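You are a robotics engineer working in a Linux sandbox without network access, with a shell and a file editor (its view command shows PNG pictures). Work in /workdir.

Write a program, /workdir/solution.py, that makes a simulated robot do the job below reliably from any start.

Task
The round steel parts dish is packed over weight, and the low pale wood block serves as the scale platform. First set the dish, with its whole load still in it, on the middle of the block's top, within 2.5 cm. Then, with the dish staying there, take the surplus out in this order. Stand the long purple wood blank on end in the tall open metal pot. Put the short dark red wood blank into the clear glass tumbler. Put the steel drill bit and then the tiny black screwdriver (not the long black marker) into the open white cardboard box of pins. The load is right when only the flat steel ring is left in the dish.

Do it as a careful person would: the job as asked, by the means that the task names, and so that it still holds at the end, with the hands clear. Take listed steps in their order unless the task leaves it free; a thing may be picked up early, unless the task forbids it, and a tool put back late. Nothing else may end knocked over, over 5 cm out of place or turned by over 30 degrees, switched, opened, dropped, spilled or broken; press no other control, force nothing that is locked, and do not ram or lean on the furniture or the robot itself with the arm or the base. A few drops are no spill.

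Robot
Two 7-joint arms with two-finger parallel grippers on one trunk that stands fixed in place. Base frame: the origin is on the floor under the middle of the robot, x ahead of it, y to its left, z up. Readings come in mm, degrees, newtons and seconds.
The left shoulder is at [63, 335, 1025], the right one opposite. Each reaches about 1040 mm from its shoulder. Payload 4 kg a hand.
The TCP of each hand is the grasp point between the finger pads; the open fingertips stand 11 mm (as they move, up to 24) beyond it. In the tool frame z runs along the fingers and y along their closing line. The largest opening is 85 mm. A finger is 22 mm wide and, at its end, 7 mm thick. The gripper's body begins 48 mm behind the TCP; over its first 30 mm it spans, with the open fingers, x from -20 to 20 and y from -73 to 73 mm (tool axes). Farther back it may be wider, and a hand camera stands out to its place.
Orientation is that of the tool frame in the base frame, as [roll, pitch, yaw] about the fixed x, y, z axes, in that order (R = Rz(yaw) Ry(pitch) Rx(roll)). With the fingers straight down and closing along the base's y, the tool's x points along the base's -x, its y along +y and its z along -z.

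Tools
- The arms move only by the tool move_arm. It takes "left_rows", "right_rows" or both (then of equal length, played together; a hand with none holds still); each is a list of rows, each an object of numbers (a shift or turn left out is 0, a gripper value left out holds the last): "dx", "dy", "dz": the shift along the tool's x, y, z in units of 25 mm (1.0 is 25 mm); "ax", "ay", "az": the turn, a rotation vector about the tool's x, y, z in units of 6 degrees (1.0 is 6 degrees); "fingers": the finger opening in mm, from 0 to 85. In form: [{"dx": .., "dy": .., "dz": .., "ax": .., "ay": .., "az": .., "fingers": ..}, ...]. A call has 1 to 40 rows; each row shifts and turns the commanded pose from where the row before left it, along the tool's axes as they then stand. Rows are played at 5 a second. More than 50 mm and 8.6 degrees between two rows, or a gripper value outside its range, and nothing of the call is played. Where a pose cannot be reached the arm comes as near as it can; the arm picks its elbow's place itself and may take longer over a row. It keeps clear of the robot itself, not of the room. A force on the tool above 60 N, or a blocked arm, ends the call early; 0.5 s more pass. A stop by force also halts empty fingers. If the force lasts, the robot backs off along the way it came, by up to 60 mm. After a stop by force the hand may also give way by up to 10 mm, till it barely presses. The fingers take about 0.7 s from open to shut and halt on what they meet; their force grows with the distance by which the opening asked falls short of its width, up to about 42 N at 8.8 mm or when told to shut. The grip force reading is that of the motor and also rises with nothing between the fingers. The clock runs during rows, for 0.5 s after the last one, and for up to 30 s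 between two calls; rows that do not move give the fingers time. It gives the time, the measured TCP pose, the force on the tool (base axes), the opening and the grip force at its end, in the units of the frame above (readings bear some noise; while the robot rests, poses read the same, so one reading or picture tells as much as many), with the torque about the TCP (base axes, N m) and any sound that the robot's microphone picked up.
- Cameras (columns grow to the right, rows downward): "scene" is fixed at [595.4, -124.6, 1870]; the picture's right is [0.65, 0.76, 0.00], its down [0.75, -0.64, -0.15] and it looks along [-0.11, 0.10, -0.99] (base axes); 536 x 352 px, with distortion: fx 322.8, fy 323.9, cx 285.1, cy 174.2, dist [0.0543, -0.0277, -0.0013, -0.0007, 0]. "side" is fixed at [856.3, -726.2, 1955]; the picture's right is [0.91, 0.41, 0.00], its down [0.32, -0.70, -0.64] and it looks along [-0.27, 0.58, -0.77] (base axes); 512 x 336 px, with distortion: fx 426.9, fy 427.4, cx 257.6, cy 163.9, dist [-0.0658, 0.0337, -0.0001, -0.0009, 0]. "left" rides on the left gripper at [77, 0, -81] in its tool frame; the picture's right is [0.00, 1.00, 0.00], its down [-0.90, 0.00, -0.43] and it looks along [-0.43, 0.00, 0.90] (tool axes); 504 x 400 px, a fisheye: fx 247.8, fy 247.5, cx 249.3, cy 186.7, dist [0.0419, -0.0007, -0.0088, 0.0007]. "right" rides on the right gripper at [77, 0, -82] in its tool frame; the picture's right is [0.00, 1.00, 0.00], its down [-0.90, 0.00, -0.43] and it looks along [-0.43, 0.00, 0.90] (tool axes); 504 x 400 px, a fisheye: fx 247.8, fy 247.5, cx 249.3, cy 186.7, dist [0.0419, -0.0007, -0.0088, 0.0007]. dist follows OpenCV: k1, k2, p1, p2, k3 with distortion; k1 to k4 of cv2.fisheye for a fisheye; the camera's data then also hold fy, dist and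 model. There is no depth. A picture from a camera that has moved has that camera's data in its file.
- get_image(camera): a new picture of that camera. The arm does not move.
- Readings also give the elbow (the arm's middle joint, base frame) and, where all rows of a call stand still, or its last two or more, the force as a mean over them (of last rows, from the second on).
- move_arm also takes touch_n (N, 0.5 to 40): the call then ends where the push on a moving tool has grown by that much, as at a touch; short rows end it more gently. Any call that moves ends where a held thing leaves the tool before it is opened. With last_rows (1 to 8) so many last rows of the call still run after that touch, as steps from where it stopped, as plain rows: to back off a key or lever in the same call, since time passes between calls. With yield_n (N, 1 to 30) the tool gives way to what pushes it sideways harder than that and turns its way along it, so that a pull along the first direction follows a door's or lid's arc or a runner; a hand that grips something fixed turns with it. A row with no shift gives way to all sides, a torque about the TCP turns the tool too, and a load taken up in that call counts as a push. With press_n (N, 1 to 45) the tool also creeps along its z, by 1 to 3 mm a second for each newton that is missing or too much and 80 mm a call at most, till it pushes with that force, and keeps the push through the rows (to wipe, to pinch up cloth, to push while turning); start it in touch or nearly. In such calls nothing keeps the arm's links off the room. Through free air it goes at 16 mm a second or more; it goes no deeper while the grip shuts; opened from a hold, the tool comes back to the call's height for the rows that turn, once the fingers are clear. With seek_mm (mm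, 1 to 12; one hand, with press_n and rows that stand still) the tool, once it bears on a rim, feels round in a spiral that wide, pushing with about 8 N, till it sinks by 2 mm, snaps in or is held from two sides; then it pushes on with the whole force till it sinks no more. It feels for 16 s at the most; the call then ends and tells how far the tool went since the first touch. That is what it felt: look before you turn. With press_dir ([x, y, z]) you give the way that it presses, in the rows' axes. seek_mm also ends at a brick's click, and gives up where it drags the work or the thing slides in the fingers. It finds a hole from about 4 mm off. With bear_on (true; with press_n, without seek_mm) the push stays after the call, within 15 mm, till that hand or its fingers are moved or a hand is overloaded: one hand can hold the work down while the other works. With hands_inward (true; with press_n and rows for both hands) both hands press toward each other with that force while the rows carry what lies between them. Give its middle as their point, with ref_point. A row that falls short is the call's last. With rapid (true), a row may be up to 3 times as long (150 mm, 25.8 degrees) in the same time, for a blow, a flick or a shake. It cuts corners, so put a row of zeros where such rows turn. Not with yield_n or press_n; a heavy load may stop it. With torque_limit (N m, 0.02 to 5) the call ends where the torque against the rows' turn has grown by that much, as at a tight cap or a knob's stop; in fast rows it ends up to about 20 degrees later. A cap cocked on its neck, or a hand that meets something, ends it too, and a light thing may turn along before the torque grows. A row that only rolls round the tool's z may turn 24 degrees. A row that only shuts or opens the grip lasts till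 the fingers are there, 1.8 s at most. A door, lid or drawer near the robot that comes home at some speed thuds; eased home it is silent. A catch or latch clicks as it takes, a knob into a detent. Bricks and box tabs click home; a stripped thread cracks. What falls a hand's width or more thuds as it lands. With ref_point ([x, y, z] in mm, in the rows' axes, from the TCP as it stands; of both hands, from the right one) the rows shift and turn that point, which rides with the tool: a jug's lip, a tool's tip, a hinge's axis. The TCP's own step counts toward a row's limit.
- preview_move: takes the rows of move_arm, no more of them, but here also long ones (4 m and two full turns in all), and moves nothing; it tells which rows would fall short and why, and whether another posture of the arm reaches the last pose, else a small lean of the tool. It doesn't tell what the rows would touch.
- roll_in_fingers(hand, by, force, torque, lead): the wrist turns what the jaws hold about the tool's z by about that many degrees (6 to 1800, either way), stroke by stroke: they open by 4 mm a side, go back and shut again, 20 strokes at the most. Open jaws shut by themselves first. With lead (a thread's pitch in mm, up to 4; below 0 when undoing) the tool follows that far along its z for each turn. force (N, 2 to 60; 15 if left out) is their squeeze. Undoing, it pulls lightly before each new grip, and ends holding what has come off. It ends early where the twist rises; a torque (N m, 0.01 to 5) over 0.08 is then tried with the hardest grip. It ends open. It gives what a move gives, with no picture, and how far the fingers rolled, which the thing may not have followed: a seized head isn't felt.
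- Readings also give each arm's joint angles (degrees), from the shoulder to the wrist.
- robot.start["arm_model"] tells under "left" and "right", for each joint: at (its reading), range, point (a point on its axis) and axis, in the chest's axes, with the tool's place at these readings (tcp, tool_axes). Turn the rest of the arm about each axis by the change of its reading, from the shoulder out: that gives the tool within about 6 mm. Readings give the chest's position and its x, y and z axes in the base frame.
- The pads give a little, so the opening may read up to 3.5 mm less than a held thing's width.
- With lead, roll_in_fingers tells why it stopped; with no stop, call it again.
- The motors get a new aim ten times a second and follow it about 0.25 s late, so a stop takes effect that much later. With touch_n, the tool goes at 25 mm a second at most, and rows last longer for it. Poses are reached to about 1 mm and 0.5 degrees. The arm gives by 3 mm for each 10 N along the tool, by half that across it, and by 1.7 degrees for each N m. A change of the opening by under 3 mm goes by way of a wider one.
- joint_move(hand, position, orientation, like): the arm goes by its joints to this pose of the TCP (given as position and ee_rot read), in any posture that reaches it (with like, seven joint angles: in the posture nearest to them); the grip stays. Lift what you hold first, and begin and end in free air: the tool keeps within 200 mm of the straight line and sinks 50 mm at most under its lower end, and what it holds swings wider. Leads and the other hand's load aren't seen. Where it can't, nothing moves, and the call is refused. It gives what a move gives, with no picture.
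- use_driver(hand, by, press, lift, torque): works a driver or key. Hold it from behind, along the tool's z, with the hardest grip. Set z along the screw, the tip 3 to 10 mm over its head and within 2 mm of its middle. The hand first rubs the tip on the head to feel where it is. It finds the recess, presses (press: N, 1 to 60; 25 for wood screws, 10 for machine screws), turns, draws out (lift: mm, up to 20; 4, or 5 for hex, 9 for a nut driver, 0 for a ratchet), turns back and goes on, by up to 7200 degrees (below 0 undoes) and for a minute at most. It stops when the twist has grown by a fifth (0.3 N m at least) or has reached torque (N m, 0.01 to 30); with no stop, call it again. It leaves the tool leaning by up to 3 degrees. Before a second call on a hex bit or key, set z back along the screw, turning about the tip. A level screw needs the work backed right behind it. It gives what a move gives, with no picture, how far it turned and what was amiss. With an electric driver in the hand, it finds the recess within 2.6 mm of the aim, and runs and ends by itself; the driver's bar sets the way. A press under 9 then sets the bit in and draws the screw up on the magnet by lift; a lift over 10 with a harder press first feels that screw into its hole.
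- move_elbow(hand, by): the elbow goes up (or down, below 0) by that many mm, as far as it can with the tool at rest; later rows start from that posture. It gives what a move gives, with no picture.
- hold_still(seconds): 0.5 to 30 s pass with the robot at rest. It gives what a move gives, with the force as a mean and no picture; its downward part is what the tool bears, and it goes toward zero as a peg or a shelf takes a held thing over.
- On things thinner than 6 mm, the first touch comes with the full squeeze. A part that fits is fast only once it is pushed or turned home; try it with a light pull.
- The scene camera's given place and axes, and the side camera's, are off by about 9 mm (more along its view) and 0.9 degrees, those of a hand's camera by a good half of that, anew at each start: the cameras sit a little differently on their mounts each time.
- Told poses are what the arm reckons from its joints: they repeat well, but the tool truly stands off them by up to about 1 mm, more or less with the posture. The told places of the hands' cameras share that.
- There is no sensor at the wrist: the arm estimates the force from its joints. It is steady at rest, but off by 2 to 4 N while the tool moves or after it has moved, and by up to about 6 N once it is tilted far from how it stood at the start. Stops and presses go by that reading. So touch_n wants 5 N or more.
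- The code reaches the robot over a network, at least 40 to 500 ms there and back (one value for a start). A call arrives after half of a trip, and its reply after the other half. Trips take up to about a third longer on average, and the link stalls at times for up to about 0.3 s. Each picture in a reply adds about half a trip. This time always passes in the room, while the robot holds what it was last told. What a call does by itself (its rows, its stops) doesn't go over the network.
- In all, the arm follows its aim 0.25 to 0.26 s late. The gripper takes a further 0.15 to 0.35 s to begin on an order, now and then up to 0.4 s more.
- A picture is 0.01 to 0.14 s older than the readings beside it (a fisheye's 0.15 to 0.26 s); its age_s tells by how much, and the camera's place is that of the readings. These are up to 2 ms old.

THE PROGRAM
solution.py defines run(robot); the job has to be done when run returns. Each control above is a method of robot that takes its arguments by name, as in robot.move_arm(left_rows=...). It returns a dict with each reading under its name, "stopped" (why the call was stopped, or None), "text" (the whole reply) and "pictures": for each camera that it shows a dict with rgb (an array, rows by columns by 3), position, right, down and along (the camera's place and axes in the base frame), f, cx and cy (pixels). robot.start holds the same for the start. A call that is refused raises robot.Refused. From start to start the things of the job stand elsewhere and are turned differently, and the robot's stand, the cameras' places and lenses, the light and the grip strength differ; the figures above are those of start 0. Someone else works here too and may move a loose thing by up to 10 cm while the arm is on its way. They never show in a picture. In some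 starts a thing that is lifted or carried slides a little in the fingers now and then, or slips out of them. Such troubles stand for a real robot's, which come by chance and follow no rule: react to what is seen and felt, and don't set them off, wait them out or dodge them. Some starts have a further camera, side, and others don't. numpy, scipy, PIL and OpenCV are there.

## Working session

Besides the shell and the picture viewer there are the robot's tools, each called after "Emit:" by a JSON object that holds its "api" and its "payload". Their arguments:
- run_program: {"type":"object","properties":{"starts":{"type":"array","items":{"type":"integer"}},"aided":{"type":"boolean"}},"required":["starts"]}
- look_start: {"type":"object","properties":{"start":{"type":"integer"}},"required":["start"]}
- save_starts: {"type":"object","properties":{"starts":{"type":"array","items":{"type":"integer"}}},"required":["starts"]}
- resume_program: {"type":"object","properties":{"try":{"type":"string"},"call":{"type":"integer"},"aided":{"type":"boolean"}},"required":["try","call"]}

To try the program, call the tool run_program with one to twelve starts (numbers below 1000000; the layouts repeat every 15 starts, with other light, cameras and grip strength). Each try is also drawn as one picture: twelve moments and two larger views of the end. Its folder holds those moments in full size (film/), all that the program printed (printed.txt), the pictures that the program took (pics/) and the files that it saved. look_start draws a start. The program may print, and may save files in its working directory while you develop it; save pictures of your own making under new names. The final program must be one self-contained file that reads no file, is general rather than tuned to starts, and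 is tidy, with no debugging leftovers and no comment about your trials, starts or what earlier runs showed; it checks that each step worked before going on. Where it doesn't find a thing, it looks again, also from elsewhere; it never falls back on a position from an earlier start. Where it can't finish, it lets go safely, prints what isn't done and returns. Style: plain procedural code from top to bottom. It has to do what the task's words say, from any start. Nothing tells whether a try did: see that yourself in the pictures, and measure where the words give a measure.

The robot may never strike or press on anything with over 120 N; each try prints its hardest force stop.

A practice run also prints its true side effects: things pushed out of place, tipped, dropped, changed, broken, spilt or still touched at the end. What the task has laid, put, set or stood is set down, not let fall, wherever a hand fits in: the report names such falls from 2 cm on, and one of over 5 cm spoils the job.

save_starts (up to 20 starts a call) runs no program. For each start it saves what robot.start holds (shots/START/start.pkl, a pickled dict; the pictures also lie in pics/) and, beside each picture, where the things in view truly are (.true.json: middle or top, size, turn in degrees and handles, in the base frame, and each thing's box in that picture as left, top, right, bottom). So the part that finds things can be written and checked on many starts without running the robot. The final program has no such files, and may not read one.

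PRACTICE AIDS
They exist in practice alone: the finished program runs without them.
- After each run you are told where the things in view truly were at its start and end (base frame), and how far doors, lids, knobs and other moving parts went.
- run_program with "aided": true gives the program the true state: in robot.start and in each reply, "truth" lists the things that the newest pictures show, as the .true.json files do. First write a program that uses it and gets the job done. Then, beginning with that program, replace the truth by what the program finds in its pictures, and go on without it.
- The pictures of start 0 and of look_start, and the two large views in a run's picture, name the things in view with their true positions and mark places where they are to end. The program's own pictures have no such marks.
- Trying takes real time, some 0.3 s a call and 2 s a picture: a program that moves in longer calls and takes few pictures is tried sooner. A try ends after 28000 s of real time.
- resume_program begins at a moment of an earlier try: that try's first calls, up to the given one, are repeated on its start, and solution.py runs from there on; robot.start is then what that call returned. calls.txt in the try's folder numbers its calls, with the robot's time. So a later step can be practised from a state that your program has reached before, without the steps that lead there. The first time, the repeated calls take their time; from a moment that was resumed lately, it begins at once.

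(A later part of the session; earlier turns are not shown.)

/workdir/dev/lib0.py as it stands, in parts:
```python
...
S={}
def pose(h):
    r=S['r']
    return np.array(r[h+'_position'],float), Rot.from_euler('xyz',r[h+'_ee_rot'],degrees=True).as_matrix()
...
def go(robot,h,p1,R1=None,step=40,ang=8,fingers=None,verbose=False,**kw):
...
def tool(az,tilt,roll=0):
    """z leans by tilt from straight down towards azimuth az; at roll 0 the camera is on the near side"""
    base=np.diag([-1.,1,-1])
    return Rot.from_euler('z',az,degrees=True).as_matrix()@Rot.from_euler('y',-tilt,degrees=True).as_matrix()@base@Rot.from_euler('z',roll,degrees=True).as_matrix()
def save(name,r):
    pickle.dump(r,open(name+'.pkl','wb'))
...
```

```bash
cd /workdir; ls -R runs | head -80; cut -c1-400 runs/002_start0/printed.txt; cat runs/002_start0/calls.txt | cut -c1-200
```

```text
runs:
002_start0

runs/002_start0:
a.pkl
a2.pkl
b.pkl
c.pkl
calls.txt
d.pkl
e.pkl
f.pkl
film
film.png
g.pkl
h.pkl
i.pkl
j.pkl
k.pkl
l.pkl
pics
printed.txt
solution.py

runs/002_start0/film:
00_0s.png
01_7s.png
02_7s.png
03_12s.png
04_12s.png
05_19s.png
06_19s.png
07_25s.png
08_25s.png
09_30s.png
10_30s.png
11_34s.png

runs/002_start0/pics:
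000_left.json
000_left.png
000_right.json
000_right.png
000_scene.json
000_scene.png
000_side.json
000_side.png
002_left.json
002_left.png
<class 'list'> [{'name': 'steel parts dish', 'centre': [662.0, 170.0, 921.0], 'size': [150.0, 146.0, 42.0], 'yaw': -90.0, 'tilt': 0, 'foot_top_z': [900.0, 942.0]}, {'name': 'low wood block', 'centre': [526.0, -184.0, 922.0], 'size': [76.0, 76.0, 45.0], 'yaw': 122.0, 'tilt': 0, 'foot_top_z': [900.0, 945.0]}, {'name': 'purple wood blank', 'centre': [662.0, 169.0, 936.0], 'size': [127.0, 22.0, 21.0],
go left [ 560.  170. 1100.] err [ 0.5  0.6 -0.8] 0.1 stopped None t 2.2 pics [] F [1.0, -0.2, 0.7] [0.0, 0.18, -0.06] w 85.1 0.2 [21.8, 30.2, 8.6, 56.2, -4.3, 93.9, 165.3]
t: 2.2
left_position: [560.5, 170.6, 1099.2]
left_ee_rot: [180.0, -0.1, 180.0]
left_force: [1.0, -0.2, 0.7]
left_ft_torque: [0.0, 0.18, -0.06]
left_gripper_width: 85.1
left_grasp_force: 0.2
left_joint angles: [21.8, 30.2, 8.6, 56.2, -4.3, 93.9, 165.3]
left_elbow: [259.0, 256.0, 1388.0]
right_position: [352.5, -130.9, 1216.5]
right_ee_rot: [180.0, 0.0, -180.0]
right_force: [0.3, -0.6, -0.1]
right_ft_torque: [0.12, 0.19, 0.03]
right_gripper_width: 85.1
right_grasp_force: 0.1
right_joint angles: [31.1, 7.1, -3.6, 67.5, 0.4, 105.5, 145.5]
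right_elbow: [106.8, -307.9, 1442.1]
left joints allow a turn about the tool's z of: [10.0, -360.0]
chest position: [0.1, -0.1, 1024.8]
chest axes: [[1.0, 0.0, 0.0], [0.0, 1.0, 0.0], [0.0, 0.0, 1.0]]
taken
go left [ 662.  170. 1010.] err [0.  0.1 1. ] 0.1 stopped None t 3.8 pics [] F [-0.1, 0.1, -0.2] [-0.04, 0.07, 0.0] w 85.1 0.0 [17.1, 47.2, 7.2, 41.0, -5.3, 92.1, 167.6]
go left [ 662.  170. 1010.] err [-1.7 -0.4  0.2] 56.6 stopped None t 7.0 pics [] F [-0.8, 1.4, 0.2] [-0.23, -0.01, 0.12] w 85.1 0.0 [-0.5, 69.9, -107.0, 34.3, 88.0, 117.3, 175.4]
go left [ 662.  170. 1010.] err [-1.  -0.3  0.2] 0.1 stopped None t 9.0 pics [] F [0.6, 0.3, -0.7] [0.0, 0.02, 0.08] w 85.1 0.0 [-17.4, 62.4, -96.9, 79.3, 86.4, 90.3, 115.9]
go left [ 662.  260. 1010.] err [  0.6 -36.1  -0.6] 32.4 stopped None t 11.4 pics [] F [0.2, 0.1, 0.3] [-0.13, 0.15, 0.11] w 85.1 0.1 [-27.3, 77.8, -120.2, 75.6, 86.9, 97.2, 175.2]
go left [662. 290. 960.] err [  0.6 -65.3  48.7] 37.6 stopped None t 12.3 pics [] F [0.7, 0.3, 0.3] [-0.16, 0.22, 0.02] w 85.1 0.0 [-24.1, 82.6, -128.9, 75.9, 94.5, 104.5, 175.4]
go left [ 600.  250. 1100.] err [-0.2  1.   0.4] 0.4 stopped None t 14.3 pics [] F [1.2, -0.8, -0.1] [0.14, 0.17, -0.07] w 85.1 0.0 [-15.8, 54.5, -92.6, 48.2, 62.9, 114.5, 140.6]
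go left [ 508.   47. 1020.] err [ 0.6  0.5 -1.4] 0.3 stopped None t 16.1 pics [] F [-0.8, 1.1, -0.6] [-0.14, -0.07, -0.01] w 85.1 0.0 [1.4, 51.3, -78.0, 66.8, 50.3, 95.8, 114.0]
go left [ 400.  300. 1150.] err [ 0.8 -0.2 -1. ] 0.1 stopped None t 19.1 pics [] F [-2.3, 0.1, -0.9] [-0.08, -0.24, -0.01] w 85.1 0.1 [-51.4, 35.2, -105.6, 82.2, 35.3, 105.3, 133.1]
go right [ 526. -184. 1040.] err [ 0.  -0.4  0.3] 0.2 stopped None t 21.1 pics [] F [-0.1, -0.4, -1.0] [0.05, -0.01, 0.02] w 85.1 0.3 [17.2, 25.3, 0.1, 74.9, -0.2, 80.0, 162.9]
go right [ 538. -325. 1040.] err [0.2 0.4 0.3] 0.4 stopped None t 22.5 pics [] F [-1.1, 0.4, -0.4] [-0.1, -0.15, -0.2] w 85.1 0.0 [-6.9, 24.2, -11.7, 77.3, 4.9, 78.6, 175.5]
go right [ 666.  -72. 1060.] err [ -6.  -11.7  -2. ] 0.1 stopped None t 25.1 pics [] F [0.0, 0.1, -0.4] [-0.04, 0.05, -0.04] w 85.1 0.1 [21.6, 59.5, -10.7, 6.9, 10.0, 113.8, 157.0]
go right [ 500. -200. 1150.] err [-0.2  0.4  1.2] 0.2 stopped None t 30.4 pics [] F [0.6, 1.3, 0.6] [0.12, 0.15, -0.09] w 85.1 0.0 [26.7, -0.1, 2.2, 94.8, 14.3, 58.3, -29.1]
go right [ 600. -200. 1150.] err [ 0.3  0.1 -0.1] 0.4 stopped None t 33.5 pics [] F [-1.7, 1.0, -0.4] [0.48, -0.09, -0.19] w 85.1 0.2 [13.9, 9.2, -16.4, 129.9, 137.4, 47.2, -151.0]
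right hand would fall short: row 1 (row 1: joint 7 at its end (1 is at the shoulder); short by 21.0 mm and 0.0 degrees; no clear posture reaches the last pose from here)
{'stopped': None, 'text': 'every row is in reach', 'every row is in reach': '', 'truth': [{'name': 'steel parts dish', 'centre': [662.0, 170.0, 921.0], 'size': [150.0, 146.0, 42.0], 'yaw': -90.0, 'tilt': 0, 'foot_top_z': [900.0, 942.0]}, {'name': 'low wood block', 'centre': [526.0, -184.0, 922.0], 'size': [76.0, 76.0, 45.0], 'yaw': 122.0, 'tilt': 0, 'foot_top_z': [900.0, 945.0]}, {'name': 'purple 
1 2.2 s move_arm
2 2.3 s get_image
3 3.8 s move_arm
4 7.0 s move_arm
5 9.0 s move_arm
6 11.4 s move_arm
7 12.3 s move_arm
8 14.3 s move_arm
9 16.1 s move_arm
10 19.1 s move_arm
11 21.1 s move_arm
12 22.5 s move_arm
13 25.1 s move_arm
14 30.4 s move_arm
15 33.5 s move_arm
16 33.6 s preview_move
17 33.7 s preview_move
```

View /workdir/runs/002_start0/film.png

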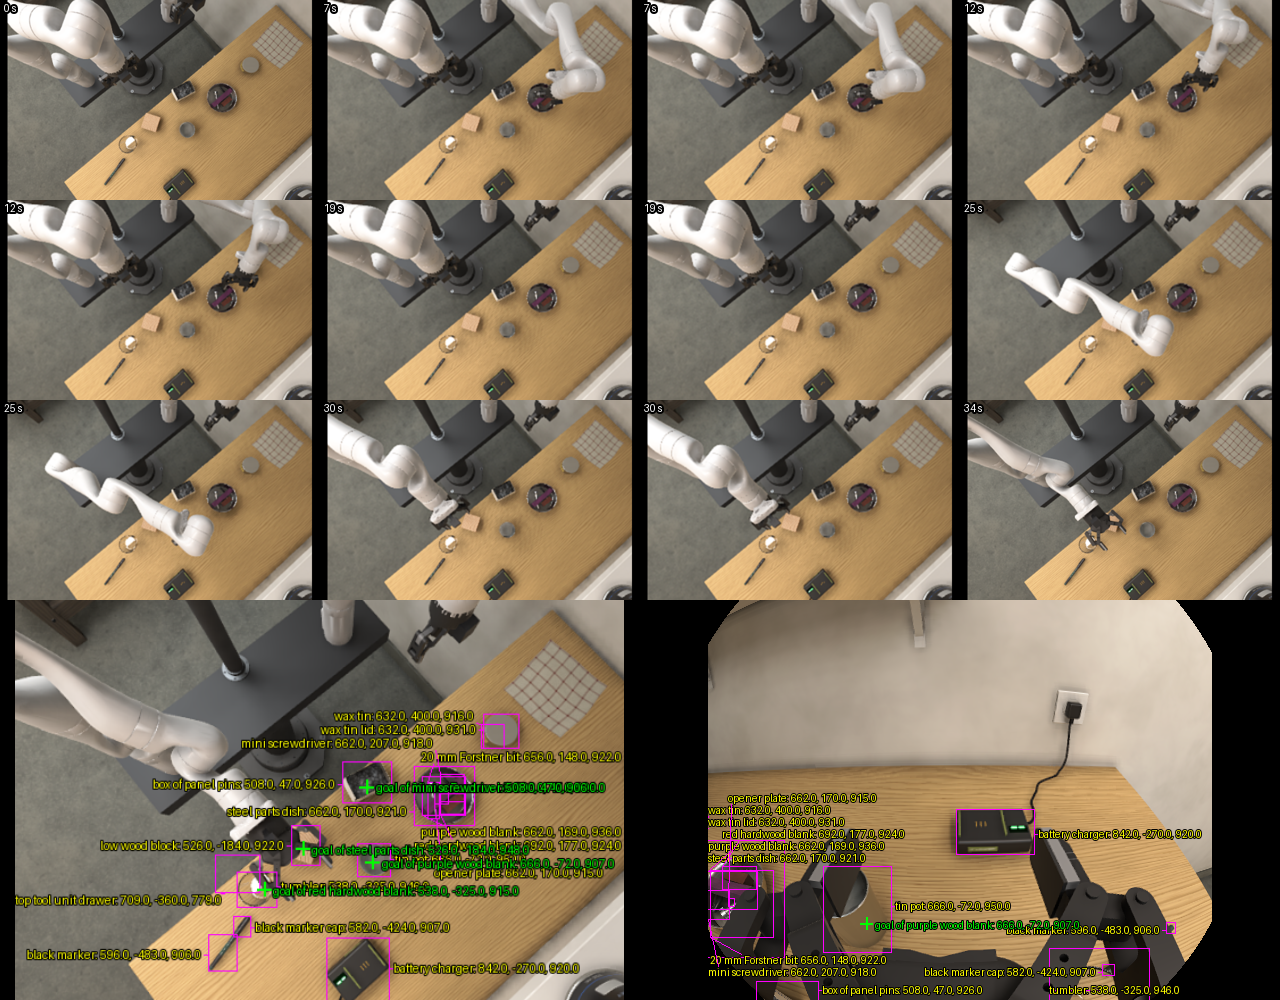

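```bash
cd /workdir; cat >> dev/lib0.py <<'E'
def snap(robot,cam,name):
    r=robot.get_image(camera=cam); r['state']={k:v for k,v in S['r'].items() if k not in('pictures','truth')}; save(name,r); return r
def jm(robot,h,p,R,like=None):
    kw={} if like is None else dict(like=[float(v) for v in like])
    try:
        r=robot.joint_move(hand=h,position=[float(v) for v in p],orientation=Rot.from_matrix(R).as_euler('xyz',degrees=True).tolist(),**kw)
    except robot.Refused as e:
        print('REFUSED',e); return
    S['r']={**S['r'],**r}
    p1,R1=pose(h)
    print('jm',h,np.round(p),'err',np.round(p1-p,1),round(np.degrees(Rot.from_matrix(R.T@R1).magnitude()),1),r['stopped'],r['t'],r[h+'_joint angles'],r[h+'_elbow'])
    return r
E
cat dev/lib0.py > solution.py; cat >> solution.py <<'E'
def run(robot):
    S['r']=robot.start
    h='left'
    r=jm(robot,h,[560,170,1100],tool(0,20,180),[20,30,0,70,0,60,-10]); print(r['text']); snap(robot,h,'a')
    go(robot,h,[640,170,990],tool(0,25,180)); snap(robot,h,'b')
    go(robot,h,[650,170,970],tool(0,25,180)); snap(robot,h,'c')
    go(robot,h,[662,200,980],tool(-90,30,180));  snap(robot,h,'d')
    go(robot,h,[600,260,1000],tool(-50,50,180));  snap(robot,h,'e')
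    go(robot,h,[560,250,960],tool(-40,70,180));  snap(robot,h,'f')
    go(robot,h,[560,250,1100],tool(-40,50,180));
    go(robot,h,[480,60,1000],tool(-30,25,180)); snap(robot,h,'g')
    go(robot,h,[400,400,1150],tool(0,0,180));
    h='right'
    jm(robot,h,[480,-184,1060],tool(0,25,180),[20,30,0,70,0,60,-10]); snap(robot,h,'h')
    go(robot,h,[500,-325,1030],tool(0,25,180)); snap(robot,h,'i')
    go(robot,h,[440,-325,1000],tool(0,65,180)); snap(robot,h,'i2')
    go(robot,h,[440,-325,1100],tool(0,65,180));
    go(robot,h,[640,-72,1060],tool(20,25,180)); snap(robot,h,'j')
    go(robot,h,[500,-200,1150],tool(0,40,180)); snap(robot,h,'k')
    go(robot,h,[500,-200,1250],tool(0,110,180)); snap(robot,h,'l')
E
```

```text
(no output)
```

Emit:
{"api": "run_program", "payload": {"starts": [0], "aided": true}}

```text
start 0: the program ran to its end; ended at 52 s after 29 calls; force stops 0; side effects: none; picture: runs/003_start0/film.png
truly, at the start (base frame, mm): steel parts dish middle [662.0, 170.0, 921.0], turned -90.0 degrees; low wood block middle [526.0, -184.0, 922.0], turned 122.0 degrees; purple wood blank middle [662.0, 169.0, 936.0], turned -90.0 degrees; tin pot middle [666.0, -72.0, 950.0], turned 108.0 degrees; red hardwood blank middle [692.0, 177.0, 924.0], turned -91.0 degrees; tumbler middle [538.0, -325.0, 946.0], turned 100.0 degrees; 20 mm Forstner bit middle [656.0, 148.0, 922.0], turned -109.0 degrees; box of panel pins middle [508.0, 47.0, 926.0], turned -102.0 degrees; mini screwdriver middle [662.0, 207.0, 918.0], turned -87.0 degrees
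truly, at the end (base frame, mm): steel parts dish middle [662.0, 170.0, 921.0], turned -90.0 degrees; low wood block middle [526.0, -184.0, 922.0], turned 122.0 degrees; purple wood blank middle [662.0, 169.0, 936.0], turned -90.0 degrees; tin pot middle [666.0, -72.0, 950.0], turned 108.0 degrees; red hardwood blank middle [692.0, 177.0, 924.0], turned -91.0 degrees; tumbler middle [538.0, -325.0, 946.0], turned 100.0 degrees; 20 mm Forstner bit middle [656.0, 148.0, 922.0], turned -109.0 degrees; box of panel pins middle [508.0, 47.0, 926.0], turned -102.0 degrees; mini screwdriver middle [662.0, 207.0, 918.0], turned -87.0 degrees; wax tin lid middle [632.0, 400.0, 931.0], turned -90.0 degrees; wax tin middle [632.0, 400.0, 916.0], turned -90.0 degrees; cotton rag middle [645.0, 608.0, 901.0], its own corners [[532.0, 697.0, 901.0], [554.0, 501.0, 901.0], [751.0, 522.0, 901.0], [730.0, 718.0, 901.0]], 100% lying open; black marker cap middle [582.0, -424.0, 907.0], turned -167.0 degrees; opener plate middle [662.0, 170.0, 915.0], turned -91.0 degrees
truly, parts that move: top tool unit drawer slides from 0 (shut) to 475 (open) mm: 0 at the start, 0 to 0 on the way, 0 at the end
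.1 0.1 [23.7, 26.9, 6.6, 87.5, 7.0, 42.3, -23.0]
go left [650. 170. 970.] err [ 1.4 -0.8  0.7] 0.4 stopped None t 12.2 pics [] F [0.7, -0.1, -0.9] [-0.06, 0.15, 0.04] w 85.1 0.2 [23.0, 29.2, 6.2, 87.5, 6.8, 39.6, -22.3]
go left [662. 200. 980.] err [-0.3  0.3 -0.4] 0.4 stopped None t 15.3 pics [] F [-1.9, -1.6, -1.3] [-0.07, -0.12, 0.24] w 85.1 0.1 [-18.9, 50.1, -39.9, 58.7, 0.0, 73.8, 82.1]
go left [ 600.  260. 1000.] err [-0.6 -0.5  0.2] 0.4 stopped None t 17.3 pics [] F [0.0, -0.9, -0.8] [0.02, -0.03, 0.31] w 85.1 0.1 [-53.6, 36.2, -56.8, 106.7, -28.3, 26.2, 83.3]
go left [560. 250. 960.] err [-0.4 -0.2  1.1] 0.4 stopped None t 19.1 pics [] F [-2.1, -0.3, -2.1] [-0.25, -0.1, 0.46] w 85.1 0.2 [-68.1, 73.8, -82.6, 133.4, -19.7, -22.7, 95.3]
go left [ 560.  250. 1100.] err [ 1.   1.2 -0.6] 0.5 stopped None t 21.0 pics [] F [-1.0, 0.2, -0.6] [-0.05, -0.03, 0.19] w 85.1 0.1 [-70.4, 20.4, -73.8, 108.9, -27.1, 29.8, 63.7]
go left [ 480.   60. 1000.] err [ 0.3  0.3 -1.1] 0.4 stopped None t 23.3 pics [] F [0.6, 1.5, -0.2] [-0.31, 0.19, 0.01] w 85.1 0.2 [13.5, 14.8, -25.0, 106.1, 15.6, 36.1, -16.9]
go left [ 400.  400. 1150.] err [0.5 0.2 0.3] 0.4 stopped None t 26.1 pics [] F [1.4, 0.4, -1.2] [-0.03, 0.26, -0.02] w 85.1 0.1 [-18.1, 4.9, -6.7, 82.3, 0.3, 93.0, 11.6]
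jm right [ 480 -184 1060] err [-0.7  0.2 -0.4] 0.2 None 36.0 [7.1, 4.5, -21.0, 105.3, 17.3, 49.1, -36.7] [91.1, -331.9, 1444.0]
go right [ 500. -325. 1030.] err [ 0.9 -0.6  0.2] 0.3 stopped None t 37.6 pics [] F [0.3, 2.7, -0.3] [-0.16, 0.07, -0.2] w 85.1 0.1 [-9.4, 4.0, -10.6, 111.2, 1.7, 40.1, -1.9]
go right [ 440. -325. 1000.] err [20.4  0.5 10.2] 13.7 stopped None t 40.2 pics [] F [0.2, 1.3, 0.8] [0.34, -0.01, -0.04] w 85.1 0.1 [-29.6, -6.2, -27.6, 145.0, 18.1, -11.4, -18.5]
go right [ 440. -325. 1100.] err [ 13.3   0.4 -48.7] 8.2 stopped None t 42.9 pics [] F [-2.2, 0.3, -0.2] [0.34, -0.11, -0.05] w 85.1 0.0 [-87.8, -33.7, -49.6, 144.8, 82.4, -49.3, -79.7]
go right [ 640.  -72. 1060.] err [-1.6  0.7 -0.2] 0.5 stopped None t 45.1 pics [] F [-0.9, 0.1, -1.1] [0.14, -0.23, 0.16] w 85.1 0.0 [-120.3, -49.7, -93.0, 71.1, 115.9, -79.0, -146.1]
go right [ 500. -200. 1150.] err [ 0.7 -1.1 -0.5] 0.6 stopped None t 47.3 pics [] F [0.3, 1.7, -0.5] [0.13, -0.01, -0.25] w 85.1 0.1 [-86.0, -41.8, -56.2, 104.6, 123.6, -65.5, -145.6]
go right [ 500. -200. 1250.] err [ 0.8  0.3 -3.3] 3.0 stopped None t 52.2 pics [] F [-1.4, 3.3, 0.4] [0.78, 0.28, -0.62] w 85.1 0.0 [-18.5, 35.9, -85.6, 145.1, 143.5, 115.6, -130.5]
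```

```bash
cd /workdir; head -5 runs/003_start0/printed.txt | cut -c1-300; cat > dev/sheet.py <<'E'
import sys,pickle,cv2,numpy as np
d=sys.argv[1]; names=sys.argv[3].split(','); sc=float(sys.argv[4]) if len(sys.argv)>4 else 1.8
cols=int(sys.argv[5]) if len(sys.argv)>5 else 2
ims=[]
for n in names:
    r=pickle.load(open(f'{d}/{n}.pkl','rb'))
    for c,p in r['pictures'].items():
        im=np.zeros((400,536,3),np.uint8); a=p['rgb'][...,::-1]; im[:a.shape[0],:a.shape[1]]=a
        im=cv2.resize(im,None,fx=sc,fy=sc,interpolation=cv2.INTER_CUBIC); cv2.putText(im,n,(5,25),0,0.8,(0,255,255),2); ims.append(im)
while len(ims)%cols: ims.append(ims[0]*0)
cv2.imwrite(sys.argv[2],np.vstack([np.hstack(ims[i:i+cols]) for i in range(0,len(ims),cols)]))
E
python3 dev/sheet.py runs/003_start0 viz/a.png a,b,c,d; python3 dev/sheet.py runs/003_start0 viz/b.png e,f,g,h;  python3 dev/sheet.py runs/003_start0 viz/c.png i,j,k,l
```

```text
jm left [ 560  170 1100] err [-0.3  0.1  0.1] 0.3 None 9.6 [26.1, 15.6, 5.6, 81.5, 6.2, 64.4, -22.5] [164.0, 284.9, 1430.2]
t: 9.6
left_position: [559.7, 170.1, 1100.1]
left_ee_rot: [-179.8, -19.9, -0.2]
left_force: [-0.2, 1.1, -0.4]
```

View /workdir/viz/a.png

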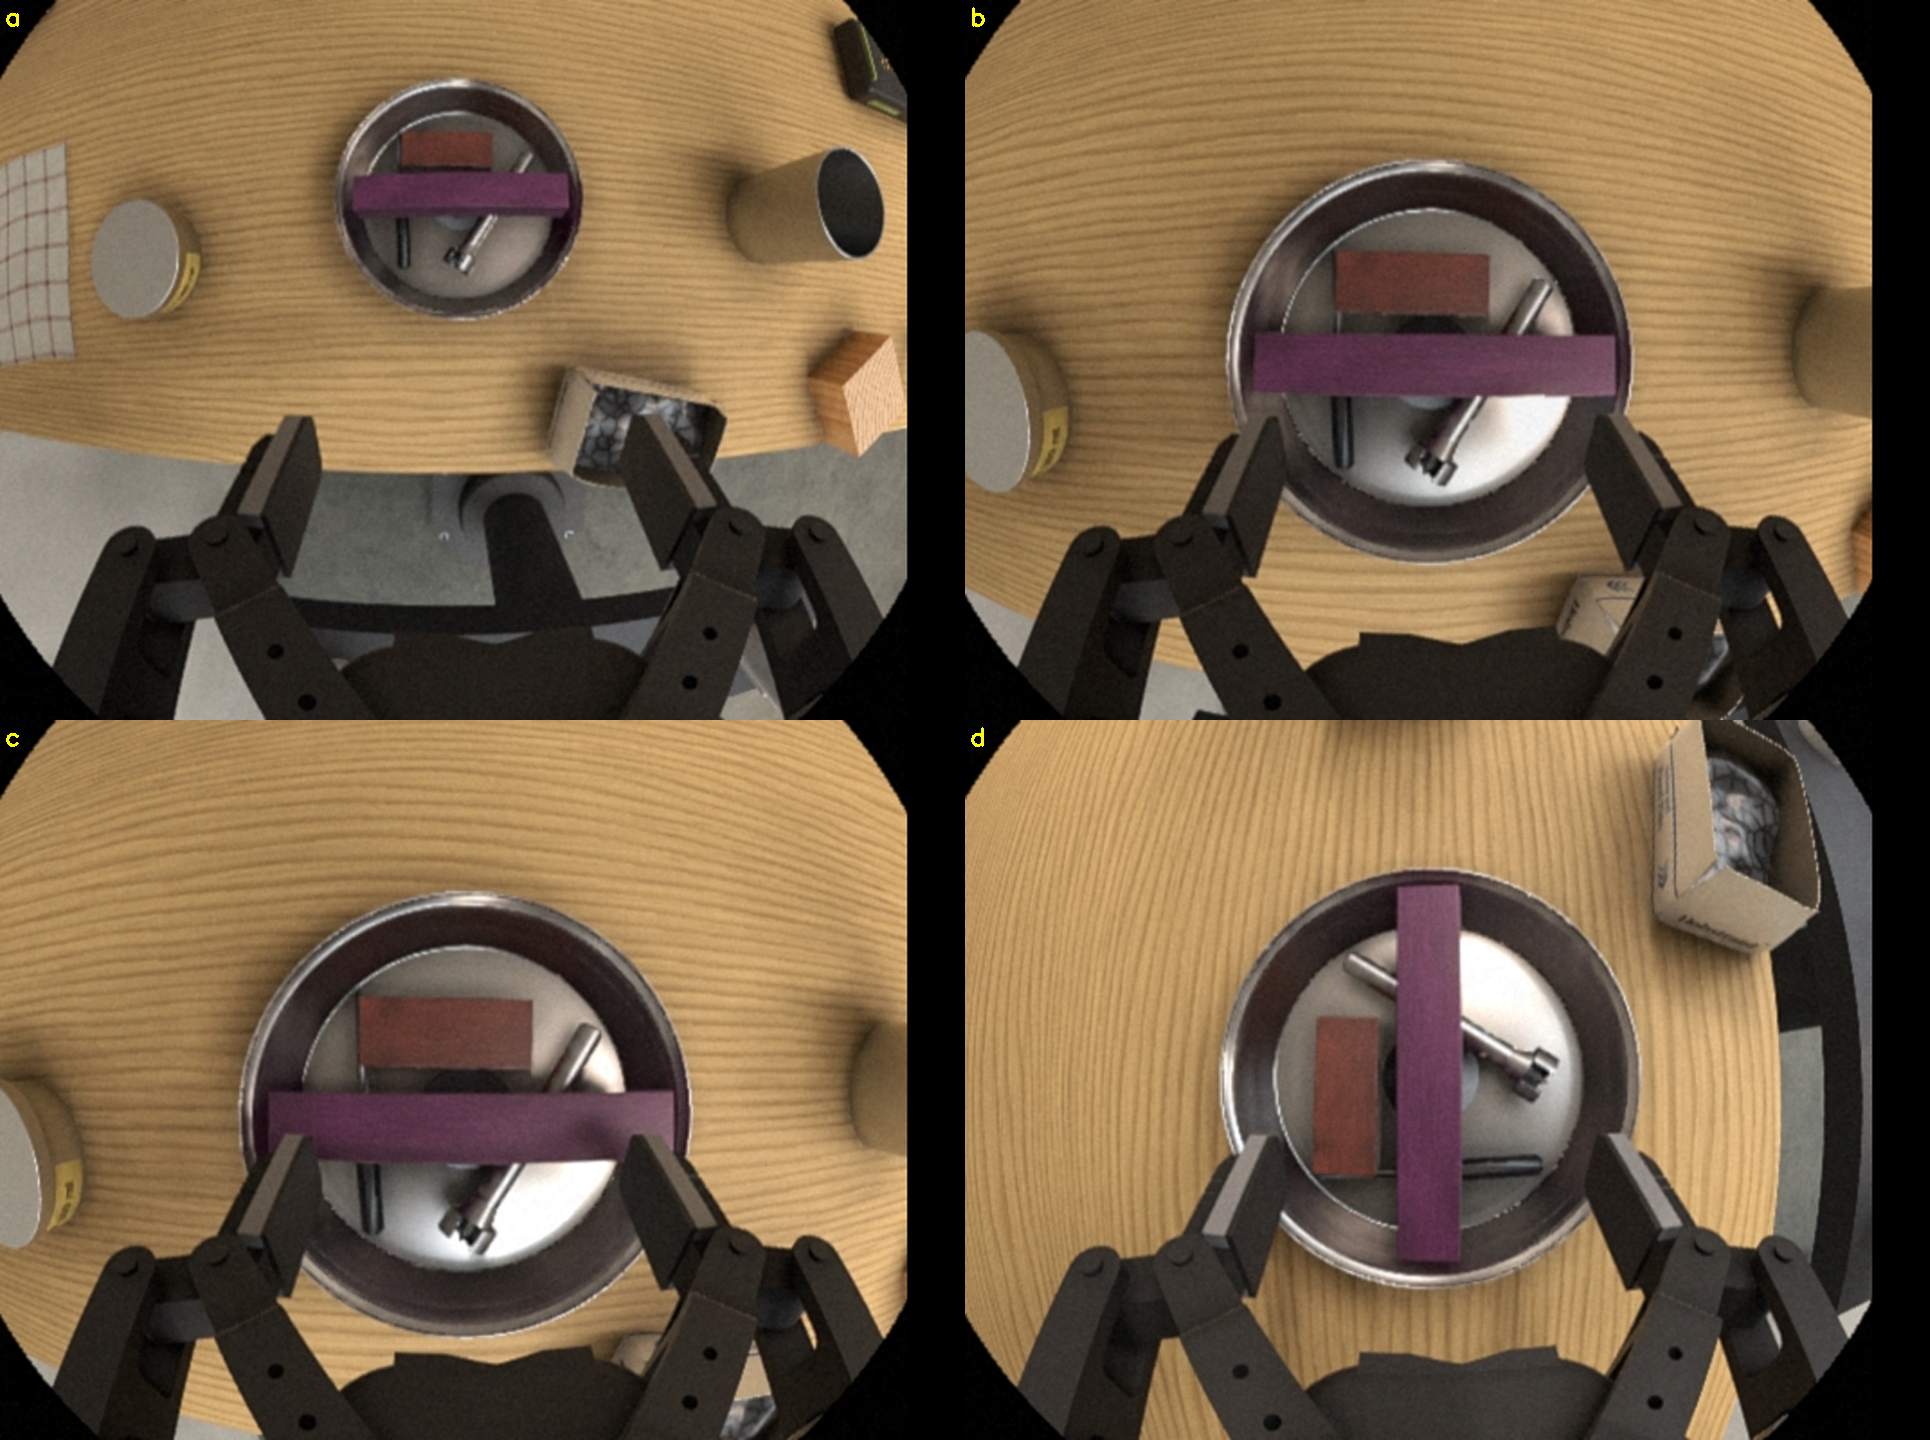

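View /workdir/viz/b.png

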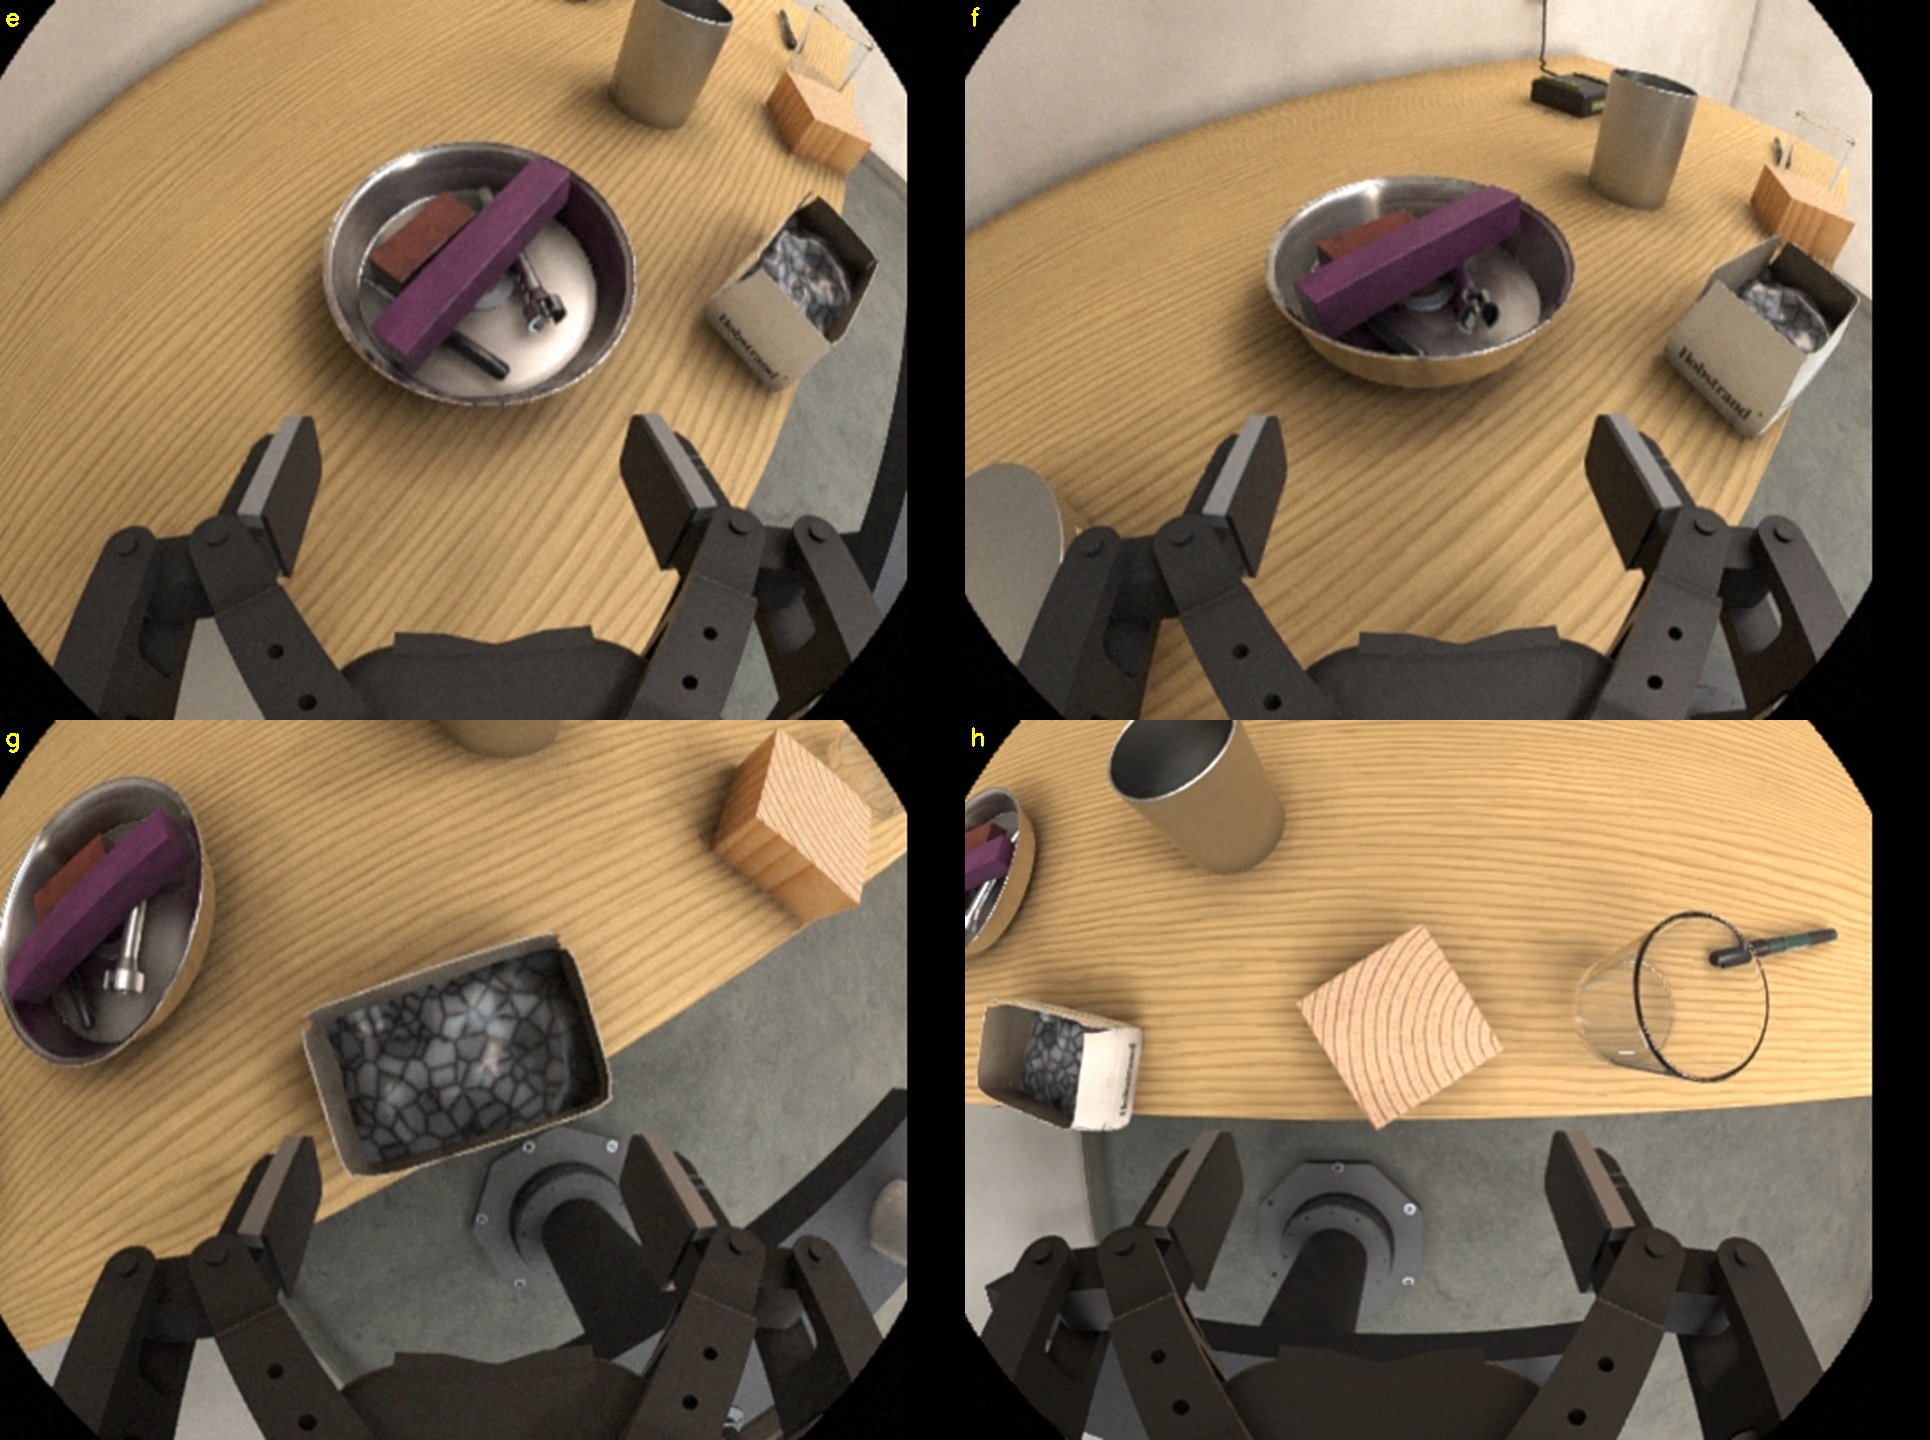

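View /workdir/viz/c.png

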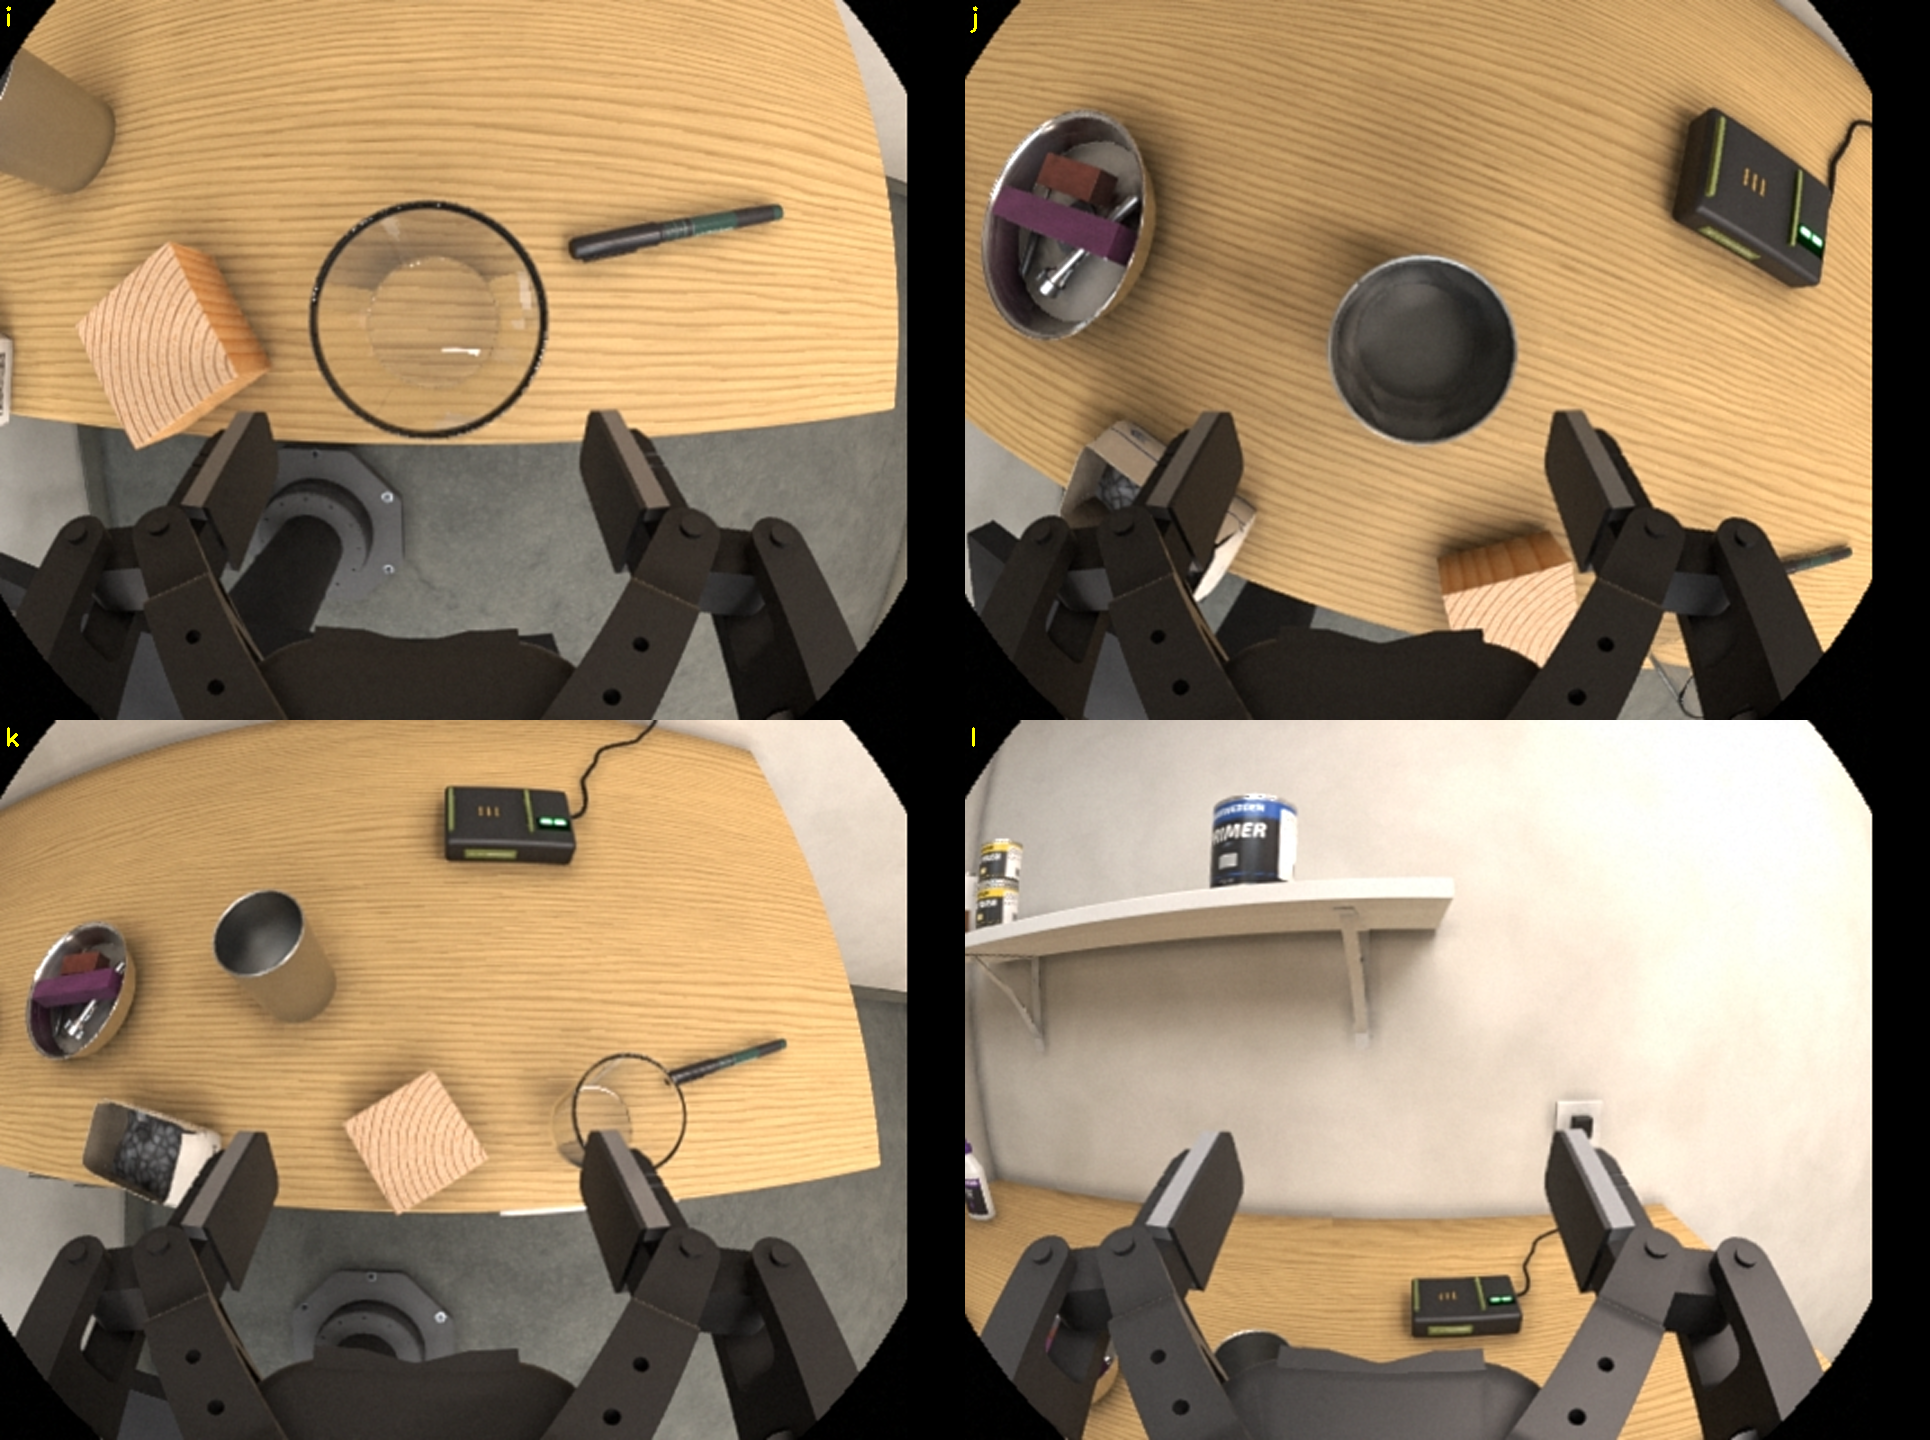

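```bash
cd /workdir; cat > dev/cam.py <<'E'
import numpy as np, cv2, pickle
from scipy.spatial.transform import Rotation as Rot
def load(path):
    r=pickle.load(open(path,'rb')); p=list(r['pictures'].values())[0]; return r,p
def axes(p): return np.array([p['right'],p['down'],p['along']],float).T
def project(p,X):
    c=(np.asarray(X,float)-p['position'])@axes(p)
    x,y,z=c[...,0],c[...,1],c[...,2]; k=p['dist']
    if p['model']=='fisheye':
        r=np.hypot(x,y)+1e-9; t=np.arctan2(r,z); t2=t*t
        s=t*(1+t2*(k[0]+t2*(k[1]+t2*(k[2]+t2*k[3]))))/r
        u,v=x*s,y*s
    else:
        x,y=x/z,y/z; r2=x*x+y*y; s=1+r2*(k[0]+r2*(k[1]+r2*k[4]))
        u=x*s+2*k[2]*x*y+k[3]*(r2+2*x*x); v=y*s+k[2]*(r2+2*y*y)+2*k[3]*x*y
    return np.stack([u*p['f']+p['cx'],v*p['fy']+p['cy']],-1)
def ortho(p,c,half,res,z):
    n=int(half/res); a=np.arange(-n,n+1)*res
    X,Y=np.meshgrid(c[0]-a,c[1]-a,indexing='ij')
    uv=project(p,np.stack([X,Y,X*0+z],-1)).astype(np.float32)
    return cv2.remap(p['rgb'],uv[...,0],uv[...,1],cv2.INTER_CUBIC)
def rays(p,uv):
    uv=np.asarray(uv,float); K=np.array([[p['f'],0,p['cx']],[0,p['fy'],p['cy']],[0,0,1]])
    if p['model']=='fisheye': n=cv2.fisheye.undistortPoints(uv.reshape(-1,1,2),K,np.array(p['dist']))[:,0]
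    else: n=cv2.undistortPoints(uv.reshape(-1,1,2),K,np.array(p['dist']))[:,0]
    d=np.c_[n,np.ones(len(n))]@axes(p).T
    return d/np.linalg.norm(d,axis=1)[:,None]
E
cat > dev/t1.py <<'E'
import sys; sys.path.insert(0,'dev')
from cam import *
ims=[]
for n in 'abcdeg':
    r,p=load(f'runs/003_start0/{n}.pkl')
    st=r['state']; R=Rot.from_euler('xyz',st['left_ee_rot'],degrees=True).as_matrix()
    print(n,R.T@(p['position']-st['left_position']),(R.T@axes(p)).round(4).tolist(),p['age_s'],[k for k in r if k not in('pictures',)])
    ims.append(ortho(p,(640,140),220,0.7,900)[...,::-1])
cv2.imwrite('viz/a.png',np.vstack([np.hstack(ims[:3]),np.hstack(ims[3:])]))
E
python3 dev/t1.py
```

```text
a [ 76.69869122   0.45874334 -82.31020788] [[0.0003, -0.9029, -0.4298], [1.0, 0.0003, 0.0001], [0.0, -0.4299, 0.9029]] 0.23 ['stopped', 'text', 'taken', 'truth', 'state']
b [ 76.41055928   0.52536925 -81.72447869] [[0.0005, -0.9028, -0.43], [1.0, 0.0005, 0.0002], [0.0, -0.4301, 0.9029]] 0.227 ['stopped', 'text', 'taken', 'truth', 'state']
c [ 76.50401164   0.16576967 -81.98932079] [[0.0011, -0.9026, -0.4306], [1.0, 0.0017, -0.0011], [0.0017, -0.4306, 0.9026]] 0.222 ['stopped', 'text', 'taken', 'truth', 'state']
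d [ 77.00301557   0.89864123 -81.35273835] [[0.0012, -0.9027, -0.4302], [1.0, 0.0008, 0.001], [-0.0006, -0.4302, 0.9027]] 0.227 ['stopped', 'text', 'taken', 'truth', 'state']
e [ 76.92246167  -0.44147137 -81.68690222] [[0.0065, -0.9033, -0.4289], [1.0, 0.0048, 0.0052], [-0.0026, -0.4289, 0.9034]] 0.226 ['stopped', 'text', 'taken', 'truth', 'state']
g [ 76.84045681   0.88439701 -82.25668385] [[0.0003, -0.9027, -0.4302], [1.0, -0.0002, 0.001], [-0.0009, -0.4302, 0.9028]] 0.236 ['stopped', 'text', 'taken', 'truth', 'state']
```

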